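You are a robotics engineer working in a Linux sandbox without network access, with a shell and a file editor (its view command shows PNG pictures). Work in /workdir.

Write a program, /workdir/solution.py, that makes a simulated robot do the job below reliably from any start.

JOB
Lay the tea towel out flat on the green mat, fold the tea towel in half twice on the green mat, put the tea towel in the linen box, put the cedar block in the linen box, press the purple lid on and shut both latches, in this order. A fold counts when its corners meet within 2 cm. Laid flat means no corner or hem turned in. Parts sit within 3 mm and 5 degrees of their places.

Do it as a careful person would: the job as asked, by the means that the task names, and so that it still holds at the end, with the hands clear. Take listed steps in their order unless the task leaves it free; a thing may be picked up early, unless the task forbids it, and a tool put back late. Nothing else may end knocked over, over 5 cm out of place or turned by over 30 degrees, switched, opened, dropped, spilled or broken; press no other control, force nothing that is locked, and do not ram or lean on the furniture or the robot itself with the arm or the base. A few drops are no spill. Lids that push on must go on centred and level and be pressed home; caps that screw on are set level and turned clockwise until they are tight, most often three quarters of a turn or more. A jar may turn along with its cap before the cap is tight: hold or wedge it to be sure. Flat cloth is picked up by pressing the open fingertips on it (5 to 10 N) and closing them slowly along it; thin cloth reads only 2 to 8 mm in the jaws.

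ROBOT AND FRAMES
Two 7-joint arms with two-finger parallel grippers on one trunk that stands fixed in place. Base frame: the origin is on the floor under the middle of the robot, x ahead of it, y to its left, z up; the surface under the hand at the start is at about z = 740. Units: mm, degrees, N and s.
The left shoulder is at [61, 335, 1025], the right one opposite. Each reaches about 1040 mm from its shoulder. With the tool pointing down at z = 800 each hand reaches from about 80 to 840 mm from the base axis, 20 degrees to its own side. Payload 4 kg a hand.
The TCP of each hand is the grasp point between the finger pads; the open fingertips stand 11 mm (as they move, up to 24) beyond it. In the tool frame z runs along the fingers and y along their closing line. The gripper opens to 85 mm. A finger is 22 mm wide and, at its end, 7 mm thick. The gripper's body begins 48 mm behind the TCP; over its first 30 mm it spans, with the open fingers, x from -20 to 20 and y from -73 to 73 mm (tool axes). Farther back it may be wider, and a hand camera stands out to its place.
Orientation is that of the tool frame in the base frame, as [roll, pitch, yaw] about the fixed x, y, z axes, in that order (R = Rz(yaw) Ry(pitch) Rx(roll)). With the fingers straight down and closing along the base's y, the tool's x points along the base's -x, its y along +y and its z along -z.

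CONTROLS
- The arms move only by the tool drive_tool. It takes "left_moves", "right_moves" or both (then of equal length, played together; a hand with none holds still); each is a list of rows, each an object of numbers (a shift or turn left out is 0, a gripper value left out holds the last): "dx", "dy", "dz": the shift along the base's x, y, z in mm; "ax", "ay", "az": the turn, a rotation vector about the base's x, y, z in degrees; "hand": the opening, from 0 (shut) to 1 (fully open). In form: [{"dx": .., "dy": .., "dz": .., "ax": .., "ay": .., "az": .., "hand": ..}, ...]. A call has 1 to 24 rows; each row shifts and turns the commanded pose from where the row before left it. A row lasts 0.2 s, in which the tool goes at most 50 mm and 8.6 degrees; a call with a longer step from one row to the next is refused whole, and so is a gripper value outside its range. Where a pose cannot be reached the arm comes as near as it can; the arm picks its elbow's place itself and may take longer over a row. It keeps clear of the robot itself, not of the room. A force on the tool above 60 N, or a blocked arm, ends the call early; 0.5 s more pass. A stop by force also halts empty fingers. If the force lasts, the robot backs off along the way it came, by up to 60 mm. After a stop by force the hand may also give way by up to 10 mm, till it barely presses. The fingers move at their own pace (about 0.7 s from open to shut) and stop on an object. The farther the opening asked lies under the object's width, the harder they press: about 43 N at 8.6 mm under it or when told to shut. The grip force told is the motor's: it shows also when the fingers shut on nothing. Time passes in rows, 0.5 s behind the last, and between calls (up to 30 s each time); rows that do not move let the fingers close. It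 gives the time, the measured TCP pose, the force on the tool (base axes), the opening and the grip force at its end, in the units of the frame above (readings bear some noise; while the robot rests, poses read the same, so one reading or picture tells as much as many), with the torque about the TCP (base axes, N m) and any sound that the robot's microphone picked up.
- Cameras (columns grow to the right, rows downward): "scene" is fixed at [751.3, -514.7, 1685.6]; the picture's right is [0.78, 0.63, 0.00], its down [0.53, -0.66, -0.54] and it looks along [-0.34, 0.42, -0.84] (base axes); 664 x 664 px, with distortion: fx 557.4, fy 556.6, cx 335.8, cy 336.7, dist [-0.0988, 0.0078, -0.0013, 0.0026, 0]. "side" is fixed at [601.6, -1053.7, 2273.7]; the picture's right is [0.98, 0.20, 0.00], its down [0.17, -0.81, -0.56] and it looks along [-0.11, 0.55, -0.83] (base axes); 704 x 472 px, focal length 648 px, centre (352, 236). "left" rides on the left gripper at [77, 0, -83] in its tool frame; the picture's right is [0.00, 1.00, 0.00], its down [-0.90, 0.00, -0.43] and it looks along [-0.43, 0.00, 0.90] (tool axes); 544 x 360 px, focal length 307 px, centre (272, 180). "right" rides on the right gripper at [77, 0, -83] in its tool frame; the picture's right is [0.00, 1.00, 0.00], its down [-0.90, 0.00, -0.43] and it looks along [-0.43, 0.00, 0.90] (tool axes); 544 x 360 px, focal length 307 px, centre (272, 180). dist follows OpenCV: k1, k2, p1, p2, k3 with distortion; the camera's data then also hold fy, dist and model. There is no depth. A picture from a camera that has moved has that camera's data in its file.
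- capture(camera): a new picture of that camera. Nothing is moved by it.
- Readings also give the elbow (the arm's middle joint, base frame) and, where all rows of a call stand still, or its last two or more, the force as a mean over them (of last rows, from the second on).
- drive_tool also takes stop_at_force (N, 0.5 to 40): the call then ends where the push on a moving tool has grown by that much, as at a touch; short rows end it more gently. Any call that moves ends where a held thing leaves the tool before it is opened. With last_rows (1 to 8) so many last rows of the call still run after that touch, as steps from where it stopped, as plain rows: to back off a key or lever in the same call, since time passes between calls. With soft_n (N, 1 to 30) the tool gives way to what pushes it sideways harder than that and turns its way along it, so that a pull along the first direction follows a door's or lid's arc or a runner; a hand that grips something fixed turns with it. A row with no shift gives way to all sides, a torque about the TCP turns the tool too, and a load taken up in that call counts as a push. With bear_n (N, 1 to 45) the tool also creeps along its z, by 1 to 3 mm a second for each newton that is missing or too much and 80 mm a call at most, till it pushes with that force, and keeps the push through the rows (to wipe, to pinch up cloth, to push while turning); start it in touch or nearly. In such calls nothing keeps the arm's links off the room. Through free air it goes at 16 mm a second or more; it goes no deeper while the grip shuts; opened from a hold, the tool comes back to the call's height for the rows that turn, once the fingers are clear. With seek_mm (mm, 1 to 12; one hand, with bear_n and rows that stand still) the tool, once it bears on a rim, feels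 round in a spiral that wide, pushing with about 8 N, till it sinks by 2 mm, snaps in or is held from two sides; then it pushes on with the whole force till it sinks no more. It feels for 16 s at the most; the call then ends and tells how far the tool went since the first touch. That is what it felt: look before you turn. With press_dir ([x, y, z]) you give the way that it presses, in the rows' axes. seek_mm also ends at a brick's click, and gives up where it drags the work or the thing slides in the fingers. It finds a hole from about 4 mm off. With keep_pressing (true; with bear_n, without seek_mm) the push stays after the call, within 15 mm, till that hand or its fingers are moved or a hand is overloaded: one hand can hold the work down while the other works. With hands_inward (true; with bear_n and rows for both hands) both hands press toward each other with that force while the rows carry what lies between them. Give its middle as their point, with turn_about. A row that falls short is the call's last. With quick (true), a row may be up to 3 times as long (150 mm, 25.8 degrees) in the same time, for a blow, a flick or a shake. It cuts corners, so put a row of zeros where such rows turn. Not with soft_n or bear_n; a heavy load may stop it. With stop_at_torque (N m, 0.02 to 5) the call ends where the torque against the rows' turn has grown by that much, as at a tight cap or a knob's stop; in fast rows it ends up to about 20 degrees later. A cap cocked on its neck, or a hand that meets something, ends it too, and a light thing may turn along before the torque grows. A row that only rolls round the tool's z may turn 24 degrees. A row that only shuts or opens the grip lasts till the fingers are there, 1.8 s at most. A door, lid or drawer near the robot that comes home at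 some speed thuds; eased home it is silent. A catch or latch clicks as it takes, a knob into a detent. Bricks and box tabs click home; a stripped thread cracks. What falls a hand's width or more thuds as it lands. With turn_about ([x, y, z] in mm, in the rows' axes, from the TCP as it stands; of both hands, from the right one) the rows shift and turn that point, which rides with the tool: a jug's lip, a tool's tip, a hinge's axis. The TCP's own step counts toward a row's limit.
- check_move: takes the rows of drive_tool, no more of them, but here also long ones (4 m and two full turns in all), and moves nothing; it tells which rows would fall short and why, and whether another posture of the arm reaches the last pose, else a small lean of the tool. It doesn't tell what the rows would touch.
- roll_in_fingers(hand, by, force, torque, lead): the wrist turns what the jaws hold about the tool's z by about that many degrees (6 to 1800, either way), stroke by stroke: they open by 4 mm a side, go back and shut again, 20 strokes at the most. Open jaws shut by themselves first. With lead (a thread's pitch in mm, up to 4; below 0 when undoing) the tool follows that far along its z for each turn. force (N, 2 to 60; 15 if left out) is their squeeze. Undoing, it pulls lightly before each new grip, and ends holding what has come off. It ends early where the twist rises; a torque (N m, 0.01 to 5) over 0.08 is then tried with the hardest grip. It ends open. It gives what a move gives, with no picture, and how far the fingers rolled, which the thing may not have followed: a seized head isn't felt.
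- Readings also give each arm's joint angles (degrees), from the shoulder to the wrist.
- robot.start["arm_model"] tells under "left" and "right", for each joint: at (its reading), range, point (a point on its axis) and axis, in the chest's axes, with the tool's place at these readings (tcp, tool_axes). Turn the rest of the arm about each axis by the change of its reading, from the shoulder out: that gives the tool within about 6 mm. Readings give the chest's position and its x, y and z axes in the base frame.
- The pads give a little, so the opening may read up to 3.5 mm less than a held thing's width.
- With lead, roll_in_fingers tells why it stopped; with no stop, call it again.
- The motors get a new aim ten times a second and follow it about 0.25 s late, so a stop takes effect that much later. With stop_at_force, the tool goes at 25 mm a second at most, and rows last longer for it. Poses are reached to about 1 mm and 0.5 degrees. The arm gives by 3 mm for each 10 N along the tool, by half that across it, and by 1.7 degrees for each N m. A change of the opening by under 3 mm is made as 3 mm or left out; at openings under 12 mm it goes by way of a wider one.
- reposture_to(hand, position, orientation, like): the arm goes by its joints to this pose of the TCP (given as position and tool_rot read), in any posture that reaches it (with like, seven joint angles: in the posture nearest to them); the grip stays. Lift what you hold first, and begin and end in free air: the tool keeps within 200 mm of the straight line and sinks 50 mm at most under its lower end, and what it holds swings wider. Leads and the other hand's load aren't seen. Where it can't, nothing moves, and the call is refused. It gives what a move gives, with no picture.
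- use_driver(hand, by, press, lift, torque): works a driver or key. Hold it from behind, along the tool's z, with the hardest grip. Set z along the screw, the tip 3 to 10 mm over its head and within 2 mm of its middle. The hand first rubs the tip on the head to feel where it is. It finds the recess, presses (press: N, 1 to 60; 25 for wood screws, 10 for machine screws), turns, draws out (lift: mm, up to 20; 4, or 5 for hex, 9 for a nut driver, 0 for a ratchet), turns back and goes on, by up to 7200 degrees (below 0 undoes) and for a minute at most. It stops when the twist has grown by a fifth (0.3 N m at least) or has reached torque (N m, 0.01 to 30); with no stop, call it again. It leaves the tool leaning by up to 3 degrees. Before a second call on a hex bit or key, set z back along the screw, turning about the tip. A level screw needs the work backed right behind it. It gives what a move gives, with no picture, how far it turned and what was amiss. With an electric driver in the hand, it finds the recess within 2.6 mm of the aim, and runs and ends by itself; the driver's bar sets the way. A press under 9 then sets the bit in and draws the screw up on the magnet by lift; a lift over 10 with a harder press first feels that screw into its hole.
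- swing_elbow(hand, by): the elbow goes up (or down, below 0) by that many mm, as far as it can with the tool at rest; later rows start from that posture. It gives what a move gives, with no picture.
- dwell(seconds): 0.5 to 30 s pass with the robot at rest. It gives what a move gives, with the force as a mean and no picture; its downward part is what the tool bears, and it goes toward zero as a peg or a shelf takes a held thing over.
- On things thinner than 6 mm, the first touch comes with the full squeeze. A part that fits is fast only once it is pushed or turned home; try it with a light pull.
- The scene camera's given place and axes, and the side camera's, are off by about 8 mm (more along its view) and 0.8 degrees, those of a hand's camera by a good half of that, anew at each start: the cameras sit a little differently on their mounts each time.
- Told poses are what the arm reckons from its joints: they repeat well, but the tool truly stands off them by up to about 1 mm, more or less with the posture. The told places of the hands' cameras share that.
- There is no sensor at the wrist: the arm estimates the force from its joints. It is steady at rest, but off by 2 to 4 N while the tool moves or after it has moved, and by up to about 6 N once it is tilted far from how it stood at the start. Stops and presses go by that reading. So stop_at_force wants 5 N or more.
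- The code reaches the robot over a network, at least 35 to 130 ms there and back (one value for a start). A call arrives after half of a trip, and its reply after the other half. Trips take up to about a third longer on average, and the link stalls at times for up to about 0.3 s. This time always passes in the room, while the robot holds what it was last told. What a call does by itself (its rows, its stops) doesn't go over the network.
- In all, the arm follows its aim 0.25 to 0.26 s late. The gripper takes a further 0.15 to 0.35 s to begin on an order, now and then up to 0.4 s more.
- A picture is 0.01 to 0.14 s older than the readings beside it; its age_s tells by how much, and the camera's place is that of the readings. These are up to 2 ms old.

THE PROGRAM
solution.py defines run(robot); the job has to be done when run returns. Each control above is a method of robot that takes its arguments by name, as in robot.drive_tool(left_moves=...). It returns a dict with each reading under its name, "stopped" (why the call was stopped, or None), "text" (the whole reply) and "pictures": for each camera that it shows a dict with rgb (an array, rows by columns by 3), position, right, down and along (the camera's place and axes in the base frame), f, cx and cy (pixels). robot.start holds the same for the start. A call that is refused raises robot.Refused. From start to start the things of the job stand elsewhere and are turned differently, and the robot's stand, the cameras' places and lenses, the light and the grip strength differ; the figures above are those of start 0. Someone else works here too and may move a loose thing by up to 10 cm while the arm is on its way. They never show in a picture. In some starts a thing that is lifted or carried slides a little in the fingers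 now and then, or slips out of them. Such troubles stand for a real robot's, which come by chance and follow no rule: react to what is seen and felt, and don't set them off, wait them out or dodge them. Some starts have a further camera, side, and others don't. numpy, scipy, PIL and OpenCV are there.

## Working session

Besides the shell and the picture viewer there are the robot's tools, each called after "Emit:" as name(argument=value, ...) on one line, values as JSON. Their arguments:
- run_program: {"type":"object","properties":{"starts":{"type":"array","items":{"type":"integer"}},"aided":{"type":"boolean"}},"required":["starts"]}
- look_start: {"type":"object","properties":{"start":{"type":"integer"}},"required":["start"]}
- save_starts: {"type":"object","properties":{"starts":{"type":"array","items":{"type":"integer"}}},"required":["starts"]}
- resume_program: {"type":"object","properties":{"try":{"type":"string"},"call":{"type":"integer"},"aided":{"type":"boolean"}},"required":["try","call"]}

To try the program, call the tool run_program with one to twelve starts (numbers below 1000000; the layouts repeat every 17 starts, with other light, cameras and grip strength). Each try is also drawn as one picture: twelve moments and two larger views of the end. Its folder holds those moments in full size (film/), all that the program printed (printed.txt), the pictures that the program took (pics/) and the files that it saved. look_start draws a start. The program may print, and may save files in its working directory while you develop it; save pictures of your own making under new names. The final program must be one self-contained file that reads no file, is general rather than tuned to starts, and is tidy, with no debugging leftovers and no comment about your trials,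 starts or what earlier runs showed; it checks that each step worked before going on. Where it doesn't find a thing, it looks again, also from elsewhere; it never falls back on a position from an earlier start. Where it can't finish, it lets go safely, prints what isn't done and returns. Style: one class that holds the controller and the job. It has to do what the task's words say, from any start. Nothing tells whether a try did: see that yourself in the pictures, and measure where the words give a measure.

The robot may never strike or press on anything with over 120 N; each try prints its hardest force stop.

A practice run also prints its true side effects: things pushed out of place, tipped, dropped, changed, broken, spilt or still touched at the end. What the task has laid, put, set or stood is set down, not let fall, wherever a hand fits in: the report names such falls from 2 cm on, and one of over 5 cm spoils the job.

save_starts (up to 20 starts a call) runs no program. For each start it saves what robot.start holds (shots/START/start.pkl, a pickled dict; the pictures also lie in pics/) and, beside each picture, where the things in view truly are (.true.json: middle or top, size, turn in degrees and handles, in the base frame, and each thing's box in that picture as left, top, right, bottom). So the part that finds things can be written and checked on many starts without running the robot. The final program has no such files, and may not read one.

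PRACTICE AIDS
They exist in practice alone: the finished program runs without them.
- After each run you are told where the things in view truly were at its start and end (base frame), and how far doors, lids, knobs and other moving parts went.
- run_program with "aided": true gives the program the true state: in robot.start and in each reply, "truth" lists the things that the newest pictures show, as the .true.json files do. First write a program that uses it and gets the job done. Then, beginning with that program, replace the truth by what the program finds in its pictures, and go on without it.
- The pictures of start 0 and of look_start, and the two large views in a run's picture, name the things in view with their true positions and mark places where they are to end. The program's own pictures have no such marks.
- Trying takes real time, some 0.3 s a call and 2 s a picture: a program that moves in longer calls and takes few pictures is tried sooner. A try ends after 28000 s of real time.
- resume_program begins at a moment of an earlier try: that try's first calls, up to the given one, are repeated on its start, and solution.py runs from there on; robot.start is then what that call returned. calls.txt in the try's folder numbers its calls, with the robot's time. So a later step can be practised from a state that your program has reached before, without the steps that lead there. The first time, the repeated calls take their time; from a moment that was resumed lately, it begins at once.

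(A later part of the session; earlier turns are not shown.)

```bash
cd /workdir; cat src/00_head.py src/10_arms.py src/20_eyes.py src/30_mat.py
```

```text
"""Spreads and folds a tea towel, packs it into the linen box with a cedar block and latches the lid.

A pose is an array [x, y, z, yaw, lean_x, lean_y]. With yaw 0 the fingers close along the base's y
and the hand camera looks ahead; the lean (degrees) tips the fingers from straight down toward x and y.
Pictures are judged by their tone: warmth (log R/B), greenness and log brightness, all against the table.
"""
import itertools
import math

import cv2
import numpy as np
from scipy import ndimage
from scipy.optimize import least_squares
from scipy.spatial.transform import Rotation

SIDE = {'left': 1, 'right': -1}
TABLE_Z = 740.0
MAT_Z = TABLE_Z + 3
MAT_SIZE = (320.0, 450.0)
CAMERA_AT = np.array([77.0, 0.0, -83.0])
CAMERA_DIP = 25.5
UPPER_ARM, FOREARM, WRIST_TO_TCP = 420.8, 314.4, 309.5
TOWEL_SIZE, PINCH_WIDTH = np.array([392.0, 275.0]), 44.0
SWEEPS = {1: (48.0, 1.0), 2: (48.0, 2.0), 4: (57.0, 4.0)}   # by layers: the opening, and the inner finger's height
LEAST_SPAN, SPLAY = 103.0, 29.0   # the hands come this near each other when their wrists lean this far apart
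BLOCK_SIZE, BOX_SIZE = (50.0, 30.0, 18.0), (282.0, 212.0)
LID_SIZE, LID_ROUNDING, HANDLE_SIZE, HANDLE_HEIGHT = (290.0, 220.0), 42.0, (124.0, 26.0), 13.5
RIM_Z, LID_HOME_Z, LATCH_Z = TABLE_Z + 70, TABLE_Z + 71, TABLE_Z + 45
LATCH_REACH, LATCH_SHUT = 181.0, 156.0


class Unfinished(Exception):
    """A step of the job could not be done."""


def unit(v):
    v = np.asarray(v, float)
    return v / (np.linalg.norm(v) + 1e-12)


def norm(v):
    return float(np.linalg.norm(v))


def heading(v):
    return math.degrees(math.atan2(v[1], v[0]))


def toward(degrees):
    return np.array([math.cos(math.radians(degrees)), math.sin(math.radians(degrees))])


def wrap(degrees, period=360.0):
    return (degrees + period / 2) % period - period / 2


def turn2(degrees):
    return np.column_stack([toward(degrees), toward(degrees + 90)])


def tool_axes(yaw, lean):
    tip = Rotation.from_rotvec([lean[1], -lean[0], 0], degrees=True)
    return (tip * Rotation.from_euler('z', yaw, degrees=True)).as_matrix() @ np.diag([-1.0, 1.0, -1.0])


def other(hand):
    return 'right' if hand == 'left' else 'left'


def finger_length(width):
    """How far the fingertips stand beyond the TCP at an opening."""
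    return float(np.interp(width, (0, 20, 36, 44, 60, 85), (24.1, 23.9, 22.8, 21.8, 19, 11)))


def shifted(pose, dx=0.0, dy=0.0, dz=0.0):
    return pose + [dx, dy, dz, 0, 0, 0]


class Job:
    """The controller of both arms, the eyes, and the steps of the job."""

    def __init__(self, robot):
        self.robot = robot
        self.now = robot.start
        self.shoulder = {hand: np.add(robot.start['arm_model'][hand]['point'][1], robot.start['chest position'])
                         for hand in SIDE}
        self.white = {}
        self.mount_error = {}
        self.mat = None
        self.mat_size = np.array(MAT_SIZE)
        self.places = {}
        self.first_pictures = []
        self.last_picture = None
        self.unfurlings = 0

    def say(self, *words):
        print(*words)

    # ---------------------------------------------------------------- arms

    def pose(self, hand):
        """The measured pose, with the yaw counted as the wrist is wound."""
        place = np.array(self.now[hand + '_position'], float)
        axes = Rotation.from_euler('xyz', self.now[hand + '_tool_rot'], degrees=True).as_matrix()
        lean = unit(axes[:2, 2]) * math.degrees(math.acos(min(1.0, -axes[2, 2])))
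        yaw = -heading(tool_axes(0, lean).T @ axes[:, 0])
        wound = self.bearing(hand, place) + SIDE[hand] * (180 - self.now[hand + '_joint angles'][6])
        return np.r_[place, wound + wrap(yaw - wound), lean]

    def opening(self, hand):
        return self.now[hand + '_gripper_width']

    def force(self, hand):
        return np.array(self.now[hand + '_ft_force'], float)

    def bearing(self, hand, place):
        return heading(np.asarray(place)[:2] - self.shoulder[hand][:2])

    def winding(self, hand, place, yaw):
        """How far the wrist stands from the middle of its range at this yaw."""
        return wrap(yaw - self.bearing(hand, place) - SIDE[hand] * 175)

    def reaches(self, hand, place, lean):
        fingers = tool_axes(0, lean)[:, 2]
        span = np.asarray(place) - WRIST_TO_TCP * fingers - self.shoulder[hand]
        length = norm(span)
        if not 258 < length < 718:
            return False
        rise = math.atan2(span[2], norm(span[:2])) - math.acos(
            (length ** 2 + FOREARM ** 2 - UPPER_ARM ** 2) / (2 * length * FOREARM))
        forearm = np.r_[unit(span[:2]) * math.cos(rise), math.sin(rise)]
        return forearm @ fingers > math.cos(math.radians(110))

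    def least_lean(self, hand, place, way=None, most=60, base=0.0):
        """The lean nearest to `base`, along `way` from it, with which the hand reaches the place, or None."""
        way = toward(self.bearing(hand, place)) if way is None else way
        for degrees in sorted(range(-most, most + 1, 2), key=abs):
            if self.reaches(hand, place, base + way * degrees):
                return base + way * degrees
        return None

    def aim(self, hand, place, yaw, lean=None):
        """A pose at the place; without a lean it leans as little as the arm's reach allows."""
        if lean is None:
            lean = self.least_lean(hand, place)
        if lean is None:
            raise Unfinished('a place is out of reach')
        return np.r_[place, self.bearing(hand, place) + SIDE[hand] * 175 + self.winding(hand, place, yaw), lean]

    def drive(self, rows, **options):
        """Plays rows, given by hand; tells whether nothing stopped them."""
        self.now = self.robot.drive_tool(**{hand + '_moves': part for hand, part in rows.items()}, **options)
        return not self.now['stopped']

    def move(self, ways, opening=None, step=45.0, settle=0, **options):
        """Moves hands together through their poses; tells whether they all arrived."""
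        ways = {hand: np.atleast_2d(np.array(way, float)) for hand, way in ways.items()}
        paths = {hand: [self.pose(hand)] for hand in ways}
        for leg in range(max(map(len, ways.values()))):
            change = {hand: way[min(leg, len(way) - 1)] - paths[hand][-1] for hand, way in ways.items()}
            count = max(math.ceil(max(norm(c[:3]) / step, norm(c[3:]) / 8, 0.01)) for c in change.values())
            for hand, path in paths.items():
                path += [path[-1] + change[hand] * (k + 1) / count for k in range(count)]
        for path in paths.values():
            path += [path[-1]] * settle
        for first in range(0, len(path) - 1, 24):
            parts = {hand: path[first:first + 25] for hand, path in paths.items()}
            rows = {hand: [self.row(a, b) for a, b in zip(part, part[1:])] for hand, part in parts.items()}
            for hand in rows:
                width = opening.get(hand) if isinstance(opening, dict) else opening
                if width is not None:
                    rows[hand][0]['hand'] = min(1.0, width / 85)
            if not (self.drive(rows, **options) and all(self.is_at(hand, part[-1]) for hand, part in parts.items())):
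                return False
        return True

    def is_at(self, hand, pose):
        error = self.pose(hand) - pose
        return norm(error[:3]) < 10 and norm(error[3:]) < 5

    @staticmethod
    def row(a, b):
        turn = Rotation.from_matrix(tool_axes(b[3], b[4:]) @ tool_axes(a[3], a[4:]).T).as_rotvec(degrees=True)
        return dict(zip(('dx', 'dy', 'dz', 'ax', 'ay', 'az'), map(float, (*(b - a)[:3], *turn))))

    def travel(self, ways, **options):
        """Moves through free air; a hand that falls short is sent on once more."""
        if self.move(ways, **options):
            return True
        ends = {hand: np.atleast_2d(way)[-1] for hand, way in ways.items()}
        return all([self.move({hand: end}) for hand, end in ends.items()])

    def lift(self, hands, height, **options):
        return self.move({hand: shifted(self.pose(hand), dz=height) for hand in hands}, **options)

    def grip(self, hands, width):
        self.drive({hand: [{'hand': min(1.0, width / 85)}] for hand in hands})

    def rest_pose(self, hand):
        """A pose out at the side that leaves room for the other arm."""
        return self.aim(hand, [430, SIDE[hand] * 600, TABLE_Z + 250], SIDE[hand] * 200)

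    def above(self, hand, pose, height):
        """A pose over the given one, drawn toward the middle of the arm's reach as far as that asks."""
        over = shifted(pose, dz=height)
        way = toward(self.bearing(hand, pose)) * (-10 if norm(pose[:2] - self.shoulder[hand][:2]) > 400 else 10)
        for _ in range(15):
            if not self.reaches(hand, over[:3], over[4:]):
                over[:2] += way
        return over

    def level(self, hand):
        """The pose that the hand has, lifted to a height at which it clears all that is on the table."""
        pose = self.pose(hand)
        return self.above(hand, pose, max(0.0, TABLE_Z + 150 - pose[2]))

    def send(self, poses, loaded=False, **options):
        """Takes hands to poses over all that is on the table."""
        self.raise_elbows(poses)
        for _ in range(2):
            for hand, pose in poses.items():
                if self.leans_back(hand) and not loaded:
                    self.unwind(hand, self.aim(hand, [450, SIDE[hand] * 335, TABLE_Z + 230], pose[3]))
            arrived = self.travel({hand: [self.level(hand), pose] for hand, pose in poses.items()}, **options)
            poses = {hand: pose for hand, pose in poses.items() if self.leans_back(hand) and (not arrived or pose[2] < TABLE_Z + 180)}
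            if loaded or not poses:
                break
        return arrived

    def raise_elbows(self, hands, most=45):
        """Brings up elbows that have swung inward, where they are in the other arm's way."""
        for hand in hands:
            if self.now[hand + '_joint angles'][2] > most:
                before = self.now[hand + '_joint angles'], self.now[hand + '_elbow']
                self.now = self.robot.swing_elbow(hand=hand, by=200)
                self.say('ELBOW', hand, *before, self.now[hand + '_joint angles'], self.now[hand + '_elbow'], self.now['stopped'])

    def leans_back(self, hand):
        """Whether the upper arm has swung behind the shoulder, from where the hand cannot get down to the table."""
        return self.now[hand + '_joint angles'][1] < -25

    def go(self, poses, **options):
        """Sends hands to poses; a hand without a pose makes room."""
        return self.send({hand: poses.get(hand, self.rest_pose(hand)) for hand in SIDE}, **options)

    def at_tip(self, hand, tip, yaw, lean, width):
        """The pose that puts the point between the fingertips at `tip`."""
        return self.aim(hand, np.asarray(tip, float) - finger_length(width) * tool_axes(yaw, lean)[:, 2], yaw, lean)

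    def nearer_hand(self, place):
        return 'left' if place[1] > -60 else 'right'

    def unwind(self, hand, pose):
        """Takes the arm to a pose in its working posture: elbow up and ahead, the wrist wound as the yaw says."""
        self.travel({hand: self.above(hand, self.pose(hand), max(0.0, pose[2] - self.pose(hand)[2]))})
        turn = Rotation.from_matrix(tool_axes(pose[3], pose[4:])).as_euler('xyz', degrees=True)
        like = [-SIDE[hand] * self.bearing(hand, pose), 25, 0, 100, 0, 70, 5 - SIDE[hand] * self.winding(hand, pose, pose[3])]
        self.say('unwind', hand, self.now[hand + '_joint angles'], like)
        try:
            self.now = self.robot.reposture_to(hand=hand, position=pose[:3].tolist(), orientation=turn.tolist(), like=like)
        except self.robot.Refused:
            self.say('refused')
            self.travel({hand: pose})
        self.say('unwound', self.now[hand + '_joint angles'])
    # ---------------------------------------------------------------- eyes

    def view_pose(self, hand, point, height, yaw, tilt=0.0):
        """The pose from which the hand's camera, `height` above the point, sees it clear of the fingers."""
        lean = toward(yaw) * (tilt - CAMERA_DIP)
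        back = toward(yaw) * height * math.tan(math.radians(10 - tilt))
        camera = np.asarray(point, float) + np.r_[back, height]
        return self.aim(hand, camera - tool_axes(yaw, lean) @ CAMERA_AT, yaw, lean)

    def shoot(self, camera):
        self.last_picture = self.develop(camera, self.robot.capture(camera=camera)['pictures'][camera])
        return self.last_picture

    def develop(self, camera, picture):
        """Adds the tone to a picture, and the mask of the pixels that the fingers leave free."""
        log = np.log(cv2.GaussianBlur(picture['rgb'].astype(np.float32), (0, 0), 0.7) + 4)
        tone = np.dstack([log[..., 0] - log[..., 2], log[..., 1] - (log[..., 0] + log[..., 2]) / 2, log.mean(2)])
        picture = dict(picture, camera=camera, tone=tone, free=np.ones(tone.shape[:2], np.uint8))
        if camera in SIDE:
            pose, half = self.pose(camera), self.opening(camera) / 2
            axes = tool_axes(pose[3], pose[4:])
            for side in (-1, 1):
                for block in ([(14, -4, 13, finger_length(2 * half) + 2), (15, -4, 16, -20)], [(22, -2, 24, -12), (22, -half, 72 - half, -50)]):
                    corners = [[x, side * (half + y), z] for reach, *ys, z in block for x in (-reach, reach) for y in ys]
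                    outline = self.project(picture, pose[:3] + np.array(corners) @ axes.T)
                    cv2.fillConvexPoly(picture['free'], cv2.convexHull(outline.astype(np.int32)), 0)
        if camera not in self.white:
            pale = tone[(np.abs(tone[..., 0]) < 0.25) & (np.abs(tone[..., 1]) < 0.1) & (tone[..., 2] > 4)]
            self.white[camera] = np.median(pale, 0) if len(pale) > 500 else np.array([0, 0, 4.7])
        return picture

    def camera_frame(self, picture):
        """The camera's place and axes, set right by the measured error of its mount."""
        axes = np.column_stack([picture['right'], picture['down'], picture['along']])
        error = self.mount_error.get(picture['camera'], np.zeros(6))
        return picture['position'] + axes @ error[:3], axes @ Rotation.from_rotvec(error[3:], degrees=True).as_matrix()

    @staticmethod
    def lens(picture):
        matrix = np.array([[picture['f'], 0, picture['cx'] - 0.5],
                           [0, picture.get('fy', picture['f']), picture['cy'] - 0.5], [0, 0, 1]])
        return matrix, np.array(picture.get('dist', np.zeros(5)), float)

    def project(self, picture, points):
        place, axes = self.camera_frame(picture)
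        seen = (np.reshape(points, (-1, 3)) - place) @ axes
        x, y = np.clip(seen[:, :2] / np.maximum(seen[:, 2:], 1e-3), -1.5, 1.5).T
        matrix, (k1, k2, p1, p2, k3) = self.lens(picture)
        r2 = x * x + y * y
        gain = 1 + r2 * (k1 + r2 * (k2 + r2 * k3))
        bent = np.column_stack([x * gain + 2 * p1 * x * y + p2 * (r2 + 2 * x * x),
                                y * gain + p1 * (r2 + 2 * y * y) + 2 * p2 * x * y])
        return bent * np.diag(matrix)[:2] + matrix[:2, 2]

    def rays(self, picture, pixels):
        flat = cv2.undistortPoints(np.reshape(pixels, (-1, 1, 2)).astype(float), *self.lens(picture))[:, 0]
        return np.column_stack([flat, np.ones(len(flat))]) @ self.camera_frame(picture)[1].T

    def on_plane(self, picture, pixels, z):
        """Where the rays of the pixels meet the level plane at z."""
        place, rays = self.camera_frame(picture)[0], self.rays(picture, pixels)
        return (place + rays * ((z - place[2]) / rays[:, 2:]))[:, :2]

    def sample(self, picture, xy, z):
        """The tone at points (an array of rows by columns by 2) of a level plane, and which of them are in view."""
        pixels = self.project(picture, np.dstack([xy, np.full(xy.shape[:2], z)]))
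        pixels = pixels.reshape(xy.shape).astype(np.float32)
        tone = cv2.remap(picture['tone'], pixels, None, cv2.INTER_LINEAR, borderMode=cv2.BORDER_REPLICATE)
        seen = cv2.remap(picture['free'], pixels, None, cv2.INTER_NEAREST) > 0
        return tone - self.white[picture['camera']], seen

    @staticmethod
    def grid(middle, half, pitch=1.0):
        """Points of the plane round the middle; the first index runs along x, the second along y."""
        xs, ys = (m + np.arange(-h, h + pitch / 2, pitch) for m, h in zip(middle, half))
        return np.dstack(np.meshgrid(xs, ys, indexing='ij'))

    @staticmethod
    def shows(kind, tone):
        """Which points have the colour of that kind of thing."""
        warm, green, bright = np.moveaxis(tone, -1, 0)
        if kind == 'mat':
            return (green > 0.14) & (warm < 0) & (warm > -0.45)
        if kind == 'stripe':
            return (warm < -0.4) & (np.abs(green) < 0.15) & (bright > -1.9)
        if kind == 'linen':
            return (warm > 0.04) & (warm < 0.25) & (np.abs(green) < 0.08) & (bright > -1.2)
        if kind == 'lid':
            return (green < -0.085) & (warm < -0.05) & (bright > -1.9)
        if kind == 'purple':
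            return (green < -0.3) & (warm < -0.1)
        if kind == 'cedar':
            return (warm > 0.4) & (green < 0.05) & (green > -0.2) & (bright > -1.9)
        return (warm > 0.5) & (green > 0.3)

    @staticmethod
    def blobs(mask, clean=3):
        """The connected parts of a mask, largest first."""
        mask = cv2.morphologyEx(mask.astype(np.uint8), cv2.MORPH_OPEN, np.ones((clean, clean), np.uint8))
        count, labels, stats, _ = cv2.connectedComponentsWithStats(mask)
        return [labels == k for k in sorted(range(1, count), key=lambda k: -stats[k, cv2.CC_STAT_AREA])[:12]]

    @staticmethod
    def rectangle(points):
        """Middle, heading of the long side, and (long, short) size of the tightest rectangle round the points."""
        middle, size, angle = cv2.minAreaRect(points.astype(np.float32))
        return np.array(middle), wrap(angle + 90 * (size[1] > size[0]), 180), np.sort(size)[::-1]

    def edge_pixels(self, picture, points, normals, z, channel, levels, reach):
        """Pixels on an edge near the points: going along the normals, a channel of the tone passes from
        about levels[0] to about levels[1]. Returns them with the indices of their points."""
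        steps = np.arange(-reach - 5, reach + 5.1, 0.5)
        tone, seen = self.sample(picture, points[:, None] + normals[:, None] * steps[:, None], z)
        share = (tone[..., channel] - levels[0]) / (levels[1] - levels[0])
        found, kept = [], []
        for k in np.flatnonzero(seen.all(1)):
            jump = np.convolve(share[k], np.r_[np.ones(8), 0, -np.ones(8)] / 8, 'same')
            at = 10 + int(np.argmax(jump[10:-10]))
            inner, outer = tone[k, at - 10:at - 5], tone[k, at + 6:at + 11]
            if abs(share[k, at - 10:at - 5].mean()) > 0.35 or abs(share[k, at + 6:at + 11].mean() - 1) > 0.35:
                continue
            low, high = self.linear(inner).mean(0), self.linear(outer).mean(0)
            mix = (self.linear(tone[k, at - 6:at + 7]) - low) @ (high - low) / norm(high - low) ** 2
            found.append(points[k] + normals[k] * (steps[at] + 0.5 * (6.5 - np.clip(mix, 0, 1).sum())))
            kept.append(k)
        found = np.reshape(found, (-1, 2))
        return self.project(picture, np.column_stack([found, np.full(len(found), z)])), np.array(kept, int)

    @staticmethod
    def linear(tone):
        """Red, green and blue of a tone."""
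        return np.exp(tone @ np.array([[0.5, 0, -0.5], [-1 / 3, 2 / 3, -1 / 3], [1, 1, 1]]))

    # ---------------------------------------------------------------- the mat, and the cameras' mounts

    def on_mat(self, x, y, z=0.0):
        """The place that lies at x, y from the mat's middle, along its sides, and z over it."""
        return np.r_[self.mat[:2] + turn2(self.mat[2]) @ [x, y], MAT_Z + z]

    def mat_coordinates(self, xy):
        return (np.asarray(xy)[..., :2] - self.mat[:2]) @ turn2(self.mat[2])

    def spot_mat(self, pictures):
        xy = self.grid((500, 0), (400, 600), 4)
        green = np.zeros(xy.shape[:2], bool)
        for picture in pictures:
            tone, seen = self.sample(picture, xy, MAT_Z)
            green |= self.shows('mat', tone) & seen
        for blob in self.blobs(green)[:1]:
            middle, angle, size = self.rectangle(xy[blob])
            if np.all(np.abs(size[::-1] - MAT_SIZE) < 60):
                return np.r_[middle, wrap(angle - 90, 180)]
        return None

    def find_mat(self):
        pictures = [self.develop(camera, picture) for camera, picture in self.robot.start['pictures'].items()]
        self.mat = self.spot_mat(pictures)
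        self.first_pictures = pictures
        for hand in SIDE:
            if self.now[hand + '_joint angles'][6] < 0:
                self.unwind(hand, self.aim(hand, [400, SIDE[hand] * 430, TABLE_Z + 270], SIDE[hand] * 180))
        for x in (420, 320, 540):
            if self.mat is None:
                self.travel({hand: self.view_pose(hand, [x, side * 220, MAT_Z], 440, 180) for hand, side in SIDE.items()})
                self.mat = self.spot_mat([self.shoot(hand) for hand in SIDE])
        if self.mat is None:
            raise Unfinished('the green mat was not found')

    def calibrate(self):
        """Looks at the mat's edges from several sides and fits its place and the errors of both camera mounts."""
        pictures = []
        for x, y, height, yaw, tilt in ((50, 210, 330, 30, 25), (0, 190, 300, 95, 0), (0, 240, 420, 180, 0),
                                        (0, 170, 260, 250, 25)):
            self.travel({hand: self.view_pose(hand, self.on_mat(x, side * y), height, side * yaw, tilt)
                         for hand, side in SIDE.items()}, opening=0)
            pictures += [self.shoot(hand) for hand in SIDE]
        for reach in (30, 8, 4):
            self.fit_mat(pictures, reach)
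        for hand in SIDE:
            ring = self.mat_edge(12)[0][None]
            samples = [self.sample(picture, ring, TABLE_Z) for picture in pictures if picture['camera'] == hand]
            self.white[hand] = self.white[hand] + np.median(np.vstack([tone[seen] for tone, seen in samples]), 0)

    def mat_edge(self, outside=0.0):
        """Points round the mat, their outward normals, and the same normals in the mat's axes."""
        points, normals = [], []
        for normal in np.array([[1, 0], [-1, 0], [0, 1], [0, -1]]):
            across = np.abs(normal[::-1])
            for place in np.arange(12 - across @ self.mat_size / 2, across @ self.mat_size / 2 - 12, 10):
                points.append(normal * (self.mat_size / 2 + outside) + across * place)
                normals.append(normal)
        turn = turn2(self.mat[2]).T
        return self.mat[:2] + np.array(points) @ turn, np.array(normals) @ turn, np.array(normals)

    def fit_mat(self, pictures, reach):
        points, normals, sides = self.mat_edge()
        edges = [(picture, *self.edge_pixels(picture, points, normals, MAT_Z, 1, (0.27, 0), reach))
                 for picture in pictures]
        edges = [edge for edge in edges if len(edge[2])]
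        if sum(len(kept) for _, _, kept in edges) < 100:
            raise Unfinished("the mat's edges do not show")

        def misses(guess):
            self.mat, self.mat_size = guess[:3], guess[3:5]
            self.mount_error = dict(zip(SIDE, guess[5:].reshape(2, 6)))
            off = [((self.mat_coordinates(self.on_plane(picture, pixels, MAT_Z)) - sides[kept] * self.mat_size / 2)
                    * sides[kept]).sum(1) for picture, pixels, kept in edges]
            return np.concatenate(off + [self.mat_size - MAT_SIZE, guess[5:] * np.tile(np.repeat([0.3, 3], 3), 2)])

        first = np.r_[self.mat, self.mat_size, *(self.mount_error.get(hand, np.zeros(6)) for hand in SIDE)]
        self.misfit = misses(least_squares(misses, first, loss='soft_l1', x_scale='jac').x)
```

```bash
cd /workdir; cat src/40_towelsee.py src/50_cloth.py
```

```text
    # ---------------------------------------------------------------- seeing the towel

    def over_mat(self, xy, margin=0.0):
        return np.all(np.abs(self.mat_coordinates(xy)) < self.mat_size / 2 - margin, axis=-1)

    def see_towel(self, picture, middle, half, z=MAT_Z + 2):
        """The towel in a picture, as a dict of its maps, outline, area, tips and bare corners; None if it isn't there."""
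        xy = self.grid(middle, half)
        tone, seen = self.sample(picture, xy, z)
        stripe = self.shows('stripe', tone) & seen
        pale = np.abs(tone[..., 1] + 0.015) < 0.135
        cloth = np.where(self.over_mat(xy, 4), pale, self.shows('linen', cv2.GaussianBlur(tone, (0, 0), 1.2)) | stripe) & seen
        cloth = cv2.morphologyEx(cloth.astype(np.uint8), cv2.MORPH_CLOSE, cv2.getStructuringElement(cv2.MORPH_ELLIPSE, (9, 9)))
        parts = [part for part in self.blobs(cloth) if part.sum() > 3000 and (part & stripe).sum() > 150]
        if not parts:
            return None
        cloth = ndimage.binary_fill_holes(parts[0])
        outline = max(cv2.findContours(cloth.astype(np.uint8), cv2.RETR_EXTERNAL, cv2.CHAIN_APPROX_NONE)[0], key=len)[:, 0, ::-1]
        seen[[0, -1]] = seen[:, [0, -1]] = False
        to_stripe = ndimage.distance_transform_edt(~ndimage.binary_opening(stripe & cloth, np.ones((2, 2))))
        towel = dict(xy=xy, tone=tone, cloth=cloth, area=float(cloth.sum()), middle=xy[cloth].mean(0), outline=xy[tuple(outline.T)],
                     to_stripe=to_stripe[tuple(outline.T)], hidden=ndimage.distance_transform_edt(seen)[tuple(outline.T)] < 4)
        towel['tips'] = self.tips(towel)
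        towel['corners'] = self.see_corners(picture, middle, half, z)
        return towel

    def tips(self, towel):
        """The sharp points of the outline, best first. Each has its place, the way into the cloth
        and a score that is high where it looks like a corner: white, at a hem's width from the stripes."""
        line = ndimage.gaussian_filter1d(towel['outline'], 1.5, axis=0, mode='wrap')
        run = np.r_[0, np.cumsum(np.linalg.norm(np.diff(line, axis=0, append=line[:1]), axis=1))]

        def along(distance):
            return np.column_stack([np.interp(run[:-1] + distance, run[:-1], line[:, k], period=run[-1]) for k in (0, 1)])

        ahead, behind = along(24) - line, along(-24) - line
        turning = np.sign(np.sum(line[:, 0] * np.roll(line[:, 1], -1) - line[:, 1] * np.roll(line[:, 0], -1)))
        angle = np.degrees(turning * (np.arctan2(*behind.T[::-1]) - np.arctan2(*ahead.T[::-1]))) % 360
        sharpest = (angle == ndimage.minimum_filter1d(angle, 31, mode='wrap')) & (angle < 148) & ~towel['hidden']
        found = []
        for k in np.flatnonzero(sharpest):
            score = np.interp(angle[k], (100, 140), (1, 0)) * np.interp(towel['to_stripe'][k], (5, 20, 33, 50), (0.3, 1, 1, 0.1))
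            found.append(dict(place=line[k], inward=unit(unit(ahead[k]) + unit(behind[k])), score=score))
        return sorted(found, key=lambda tip: -tip['score'])

    def see_corners(self, picture, middle, half, z):
        """The corners that lie flat and bare, best first. Each has its place, the ways of its long and its short
        edge, and a score. They are told by their pattern: a square of linen, and the stripes that end beside it."""
        xy = self.grid(middle, half)
        tone, seen = self.sample(picture, xy, z)
        warm, green = tone[..., 0], tone[..., 1]
        to_stripe = ndimage.distance_transform_edt(~ndimage.binary_opening(self.shows('stripe', tone) & seen, np.ones((2, 2))))
        maps = np.dstack([np.clip(warm, -0.04, 0.13), np.clip((-warm - np.abs(green)) / 0.45, 0, 1), seen])
        maps = cv2.GaussianBlur(maps.astype(np.float32), (0, 0), 1.3)

        def match(places, angle, turn):
            def mean(longs, shorts):
                offsets = np.array([toward(angle) * u + toward(angle + turn) * v for u in longs for v in shorts])
                at = (places[:, None] + offsets - xy[0, 0])[..., ::-1].astype(np.float32)
                return cv2.remap(maps, at, None, cv2.INTER_LINEAR).mean(1).T

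            hem, bars = (4, 10, 16, 22), (29, 41, 45, 49)
            strips = np.array([[mean([depth], hem), mean(hem, [depth])] for depth in (11, 3, -3, -11)])
            steps = (strips[:2, :, 0].min(0) - strips[2:, :, 0].max(0)) * (strips[2, :, 2] > 0.9)
            stripes = mean(bars, (5, 11, 17))[1] - mean(bars[:3], [-8])[1] - 2 * mean((8, 19), (5, 17))[1]
            return (8 * steps.min(0) + 2 * steps.mean(0)) * np.maximum(stripes, 0) / (1 + self.over_mat(places, -5))

        def best_fits(places, angles, turns):
            ways = list(itertools.product(angles, turns))
            scores = np.array([match(places, *way) for way in ways])
            return scores.max(0), [ways[k] for k in scores.argmax(0)]

        places, found = xy[::3, ::3][np.abs(to_stripe[::3, ::3] - 28) < 10], []
        if len(places):
            scores, ways = best_fits(places, range(0, 360, 10), (90, -90))
            while scores.max() > 0.12 and len(found) < 5:
                k = scores.argmax()
                near = self.grid(places[k], (3, 3), 0.5).reshape(-1, 2)
                fine, fine_ways = best_fits(near, ways[k][0] + np.arange(-8, 9, 2), ways[k][1:])
                angle, turn = fine_ways[fine.argmax()]
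                found.append(dict(place=near[fine.argmax()], long=toward(angle), short=toward(angle + turn), score=fine.max()))
                scores[np.linalg.norm(places - places[k], axis=1) < 25] = 0
        return sorted((corner for corner in found if corner['score'] > 0.2), key=lambda corner: -corner['score'])

    def middle_line(self, towel, near, angle, reach=120):
        """A point on the thin line that runs through `near` or close by, and the line's heading."""
        warm = np.clip(towel['tone'][..., 0], -0.4, 0.2)
        depth = ((cv2.GaussianBlur(warm, (0, 0), 4) - warm) * ndimage.binary_erosion(towel['cloth'], iterations=6)).astype(np.float32)

        def strength(shift, turn):
            points = near + np.array([[x, shift] for x in range(-reach, reach + 1, 3)]) @ turn2(angle + turn).T
            return ndimage.map_coordinates(depth, (points - towel['xy'][0, 0]).T, order=1).sum()

        shift, turn = max(itertools.product(np.arange(-15, 15.1, 0.5), np.arange(-8, 8.1, 0.5)), key=lambda fit: strength(*fit))
        return near + toward(angle + turn + 90) * shift, angle + turn

    @staticmethod
    def cloth_ends(towel, point, angle):
        """Where a line through the point leaves the cloth, backward and forward."""
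        points = point + np.arange(-300, 300, 0.5)[:, None] * toward(angle)
        inside = points[ndimage.map_coordinates(towel['cloth'].astype(float), (points - towel['xy'][0, 0]).T, order=1) > 0.5]
        return inside[[0, -1]] if len(inside) else np.array([point, point])

    def spot_towel(self, picture, near=None):
        """The middle of the blue stripes that lie between pale cloth, or None."""
        xy = self.grid(self.mat[:2] + [150, 0], (380, 520), 2) if near is None else self.grid(near[:2], (220, 220), 2)
        tone, seen = self.sample(picture, xy, TABLE_Z + 20)
        pale = (np.abs(tone[..., 0]) < 0.2) & (np.abs(tone[..., 1]) < 0.08) & (tone[..., 2] > -1) & seen
        between = ndimage.binary_closing(pale, np.ones((5, 5)), iterations=6)
        stripes = self.shows('stripe', tone) & between
        votes = cv2.GaussianBlur(stripes.astype(np.float32), (0, 0), 35)
        if votes.max() < 0.012:
            return None
        points = xy[stripes & (np.linalg.norm(xy - xy[np.unravel_index(votes.argmax(), votes.shape)], axis=-1) < 210)]
        return np.percentile(points, [5, 95], axis=0).mean(0)

    # ---------------------------------------------------------------- handling cloth

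    def plan_pinch(self, hand, xy, closing, swing=0.0, slants=(0, 15, -15, 30, -30)):
        """The pose at which the open fingertips stand round xy and close along the heading `closing`, with room in
        the wrist to turn on by `swing`, or None. It leans only across that line, so that both fingers touch."""
        if self.beside_box_wall(xy):
            return None
        z = (MAT_Z if self.over_mat(xy) else TABLE_Z) + 2
        plans = []
        for slant, quarter in itertools.product(slants, (90, -90)):
            yaw = closing + slant + quarter
            wound = max(abs(self.winding(hand, xy, yaw) + turn) for turn in (0, swing))
            lean = self.least_lean(hand, np.r_[xy, z + 30], toward(yaw), 24)
            if lean is not None and wound < 160:
                tip = np.r_[xy + unit(lean) * min(6, norm(lean)), z + 0.19 * norm(lean)]
                plans.append((abs(slant) + norm(lean) + 0.05 * wound, self.at_tip(hand, tip, yaw, lean, PINCH_WIDTH)))
        return min(plans, key=lambda plan: plan[0])[1] if plans else None

    def beside_box_wall(self, xy):
        """Whether a hand that comes down there would push the box."""
        box = self.places['box']
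        return abs(np.max(np.abs((xy - box[:2]) @ turn2(box[2])) - np.array(BOX_SIZE) / 2)) < 48

    def plan_corner(self, hand, corner, goal):
        """The pose that pinches a corner, closing along its long edge, and the yaw with which the hand
        then has that edge run along the heading `goal`; None if the hand can't do that."""
        swing = wrap(goal - heading(corner['long']))
        pose = self.plan_pinch(hand, corner['place'] + corner['long'] * 27 + corner['short'] * 12, heading(corner['long']), swing)
        return None if pose is None else (pose, pose[3] + swing)

    def plan_tip(self, hand, tip, goal):
        """The same for a bunched tip, taken between the fingers; `goal` is the heading for the way into the cloth."""
        swing = wrap(goal - heading(tip['inward']))
        pose = self.plan_pinch(hand, tip['place'] + tip['inward'] * 24, heading(tip['inward']) + 90, swing)
        return None if pose is None else (pose, pose[3] + swing)

    def hover(self, poses):
        """Takes the hands, opened for a pinch, over their poses."""
        self.send({hand: self.above(hand, pose, 105) for hand, pose in poses.items()}, opening=PINCH_WIDTH)

    def corners_below(self, hand, place, half):
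        return self.see_corners(self.shoot(hand), place, (half, half), MAT_Z + 2 * self.over_mat(place))

    @staticmethod
    def same_corner(corner, found, within):
        """The one of the corners found that lies like the given one, or None."""
        return next((new for new in found if norm(new['place'] - corner['place']) < within
                     and min(new['long'] @ corner['long'], new['short'] @ corner['short']) > 0.7), None)

    def corner_again(self, hand, corner, within):
        """The same corner as the hovering hand sees it now, or else as it was seen before."""
        return self.same_corner(corner, self.corners_below(hand, corner['place'], within + 60), within) or corner

    def press(self, hands, force, rows=7):
        self.drive({hand: [{}] * rows for hand in hands}, bear_n=force, press_dir=[0, 0, -1])

    def shut(self, hands):
        """Waits till the shutting fingers squeeze."""
        for _ in range(5):
            if min(self.now[hand + '_gripper_force'] for hand in hands) < 15:
                self.drive({hand: [{'hand': 0}] for hand in hands})

    def pinch(self, poses):
        """Presses the open fingertips on the cloth, shuts them slowly along it and lifts them a little;
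        tells whether all hands hold it."""
        self.move({hand: shifted(pose, dz=6) for hand, pose in poses.items()}, opening=PINCH_WIDTH, step=25)
        self.press(poses, 7)
        widths = [*np.arange(PINCH_WIDTH, 12, -6), 0]
        rows = [{'dx': 0.3 * (-1) ** k, 'dz': finger_length(b) - finger_length(a), 'hand': float(b / 85)}
                for k, (a, b) in enumerate(zip(widths, widths[1:]))]
        self.drive({hand: rows + [{}] * 3 for hand in poses})
        self.shut(poses)
        self.trace('pinched', poses)
        self.lift(poses, 15, step=8)
        self.trace('lifted', poses)
        return all(map(self.holds_cloth, poses))

    def pinch_firmly(self, poses, inward):
        """Pinches; a hand that comes up empty tries again, farther along its way into the cloth."""
        for depth in (0, 7, 14):
            if self.pinch({hand: shifted(pose, *inward[hand] * depth) for hand, pose in poses.items()}):
                return True
            poses = {hand: pose for hand, pose in poses.items() if not self.holds_cloth(hand)}
            self.lift(poses, 10)
            self.grip(poses, PINCH_WIDTH)
        return False

    def plan_sweep(self, hand, edge, inward, layers, stance):
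        """Poses, each with its opening, in which the inner finger rests on so many layers of cloth while the outer
        one slides over the mat and gathers their edge. The hand has about the yaw of `stance`, and that part of
        its lean which lies along the edge. It rises later than the shutting fingers lengthen, since they may lag."""
        width, rise = SWEEPS[layers]
        yaw = stance[0] + wrap(heading(inward) + 90 - stance[0], 180)
        along = toward(yaw)
        across = self.least_lean(hand, np.r_[edge + inward * 15, MAT_Z + 24], along, 24, along * (along @ stance[1:]))
        if across is None:
            raise Unfinished("the towel's edge is out of reach")
        way = []
        for opening in (*np.arange(width, 12, -6), 0):
            half, tilt = max(opening, 6) / 2, min(rise / (max(opening, 14) + 7), 0.095)
            tip = np.r_[edge + inward * (width - 4 - half), MAT_Z + 3 + (half + 7) * tilt + 0.19 * norm(across)]
            way.append((self.at_tip(hand, tip, yaw, across + inward * math.degrees(tilt), min(width, opening + 12)), opening))
        return way

    def sweep(self, ways):
        """Moves hands and fingers through such ways."""
        self.drive({hand: [dict(self.row(a, b), hand=float(opening / 85)) for (a, _), (b, opening) in zip(way, way[1:])] + [{}] * 3
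                    for hand, way in ways.items()})
        for hand, way in ways.items():
            if abs(self.opening(hand) - way[-1][1]) > 13:
                self.grip([hand], way[-1][1])

    def gather_edge(self, edges, inward, layers):
        """Sweeps up the edge over which the hands hover, and lifts it. Where a layer is seen to stay on the mat,
        they set the edge back and, unless it is a thick one, sweep again. Tells whether all layers came."""
        for depth in (0, 4, -3) if layers < 4 else (0,):
            ways = {hand: self.plan_sweep(hand, edge + inward[hand] * depth, inward[hand], layers, self.pose(hand)[3:])
                    for hand, edge in edges.items()}

            def through(steps):
                return {hand: [shifted(way[-1][0], *inward[hand] * on, z) for on, z in steps] for hand, way in ways.items()}

            self.move({hand: shifted(way[0][0], dz=15) for hand, way in ways.items()}, opening=SWEEPS[layers][0], step=25)
            self.move({hand: shifted(way[0][0], dz=-3) for hand, way in ways.items()}, step=6)
            self.press(ways, 11, 5)
            self.trace('pressed', ways)
            self.sweep(ways)
            self.trace('swept', ways)
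            self.move(through([(10, 28), (32, 58)]), step=14)
            if all([self.holds_cloth(hand) and not (layers > 1 and self.layer_left(hand, edge, inward[hand]))
                    for hand, edge in edges.items()]):
                return True
            self.say('LAYER LEFT', [self.opening(hand) for hand in SIDE])
            self.move(through([(10, 28), (0, 3)]), step=14)
            self.sweep({hand: way[::-1] for hand, way in ways.items()})
            self.peek('back')
        return False

    def layer_left(self, hand, edge, inward):
        """Whether cloth still lies where the lifted edge was."""
        xy = edge + self.grid((23, 0), (18, 70)) @ turn2(heading(inward)).T
        tone, seen = self.sample(self.shoot(hand), xy, MAT_Z + 5)
        covered = np.sum(seen & ~self.shows('mat', tone) & self.over_mat(xy, 5))
        self.say('covered', hand, covered)
        return covered > (150 if hand == 'left' else 500)

    def unroll_hem(self, outward, length):
        """Lets go of a hem that lies rolled on top. The fingers open ahead only, and the rear one strokes the roll outward."""
        self.grip(SIDE, 13)
        steps = [(5, 22), (5, 30)] + [((length - 10) / 4, 30)] * 4
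        self.drive({hand: [{'dx': float(outward[0] * on), 'dy': float(outward[1] * on), 'dz': -0.5, 'hand': width / 85}
                           for on, width in steps] for hand in SIDE})
        self.peek('sprung')
        self.move({hand: self.above(hand, self.pose(hand), 110) for hand in SIDE}, step=25)

    def holds_cloth(self, hand):
        return 0.6 < self.opening(hand) < (24 if self.now[hand + '_gripper_force'] > 2 else 10)

    def span(self):
        return norm(self.pose('left')[:2] - self.pose('right')[:2])

    def draw_taut(self, longest):
        """Moves the hands apart till the cloth between them pulls, and returns their span."""
        way = unit(self.pose('left')[:2] - self.pose('right')[:2]) * max(1.0, longest - self.span()) / 2
        self.move({hand: shifted(self.pose(hand), *(side * way)) for hand, side in SIDE.items()}, step=4, stop_at_force=4)
        self.trace('taut')
        return self.span()

    def holding(self, hand, tip, yaw, lean=0.0):
        """The pose that has the shut fingertips at `tip`, with the wrist wound to that yaw, and as near to
        that lean as the arm's reach allows."""
        lean = self.least_lean(hand, np.add(tip, [0, 0, finger_length(0)]), base=lean)
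        if lean is None:
            raise Unfinished('a place is out of reach')
        return np.r_[tip - finger_length(0) * tool_axes(yaw, lean)[:, 2], yaw, lean]

    def stations(self, yaws, line, course, origin, splay=None):
        """The poses of hands that carry cloth along a course. A station is x, y, z from the origin (an x, y and
        heading); the left fingertips stand off it by half of `line`, the right ones by as much the other way.
        With `splay`, the wrists lean apart by so many degrees."""
        line = turn2(origin[2]) @ line
        return {hand: [self.holding(hand, np.r_[origin[:2] + turn2(origin[2]) @ [x, y] + SIDE[hand] * line / 2, MAT_Z + z],
                                    yaw, -SIDE[hand] * unit(line) * splay[hand] if splay else 0.0)
                       for x, y, z in course] for hand, yaw in yaws.items()}

    def follow(self, ways, step):
        """Carries cloth through poses; hands that fall short go on from where they are. Tells whether they came
        to the end with the cloth."""
        for _ in range(4):
            arrived = self.move(ways, step=step)
            if arrived or not all(map(self.holds_cloth, ways)):
                break
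            hand, way = next(iter(ways.items()))
            place = self.pose(hand)[:3]
            detours = [norm(place - a[:3]) + norm(place - b[:3]) - norm(a[:3] - b[:3]) for a, b in zip(way, way[1:])]
            ahead = int(np.argmin(detours)) + 1 if detours and min(detours) < 15 else 0
            ways = {hand: way[ahead:] for hand, way in ways.items()}
        return arrived and all(map(self.holds_cloth, ways))

    def carry(self, yaws, line, course, step=35):
        """Carries cloth along a course over the mat."""
        return self.follow(self.stations(yaws, line, course, self.mat), step)

    def release(self, hands, width=24):
        self.grip(hands, width)
        self.move({hand: self.above(hand, self.pose(hand), 90) for hand in hands}, step=25)

    def put_down(self):
        """Sets down on the mat whatever cloth the hands hold, and takes them away."""
        hands = [hand for hand in SIDE if self.holds_cloth(hand)]
        self.say('put down', hands)
        if len(hands) == 1 and self.pose(hands[0])[2] > MAT_Z + 70:
            hand, side = hands[0], SIDE[hands[0]]
            self.send({other(hand): self.rest_pose(other(hand))})
            self.carry({hand: self.pose(hand)[3]}, (0, 0), [(0, -side * 60, self.pose(hand)[2] - MAT_Z - 24), (0, side * 150, 25)])
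        elif hands:
            self.travel({hand: shifted(self.pose(hand), dz=min(0.0, MAT_Z + 50 - self.pose(hand)[2])) for hand in hands})
        self.release(hands or list(SIDE), PINCH_WIDTH)
```

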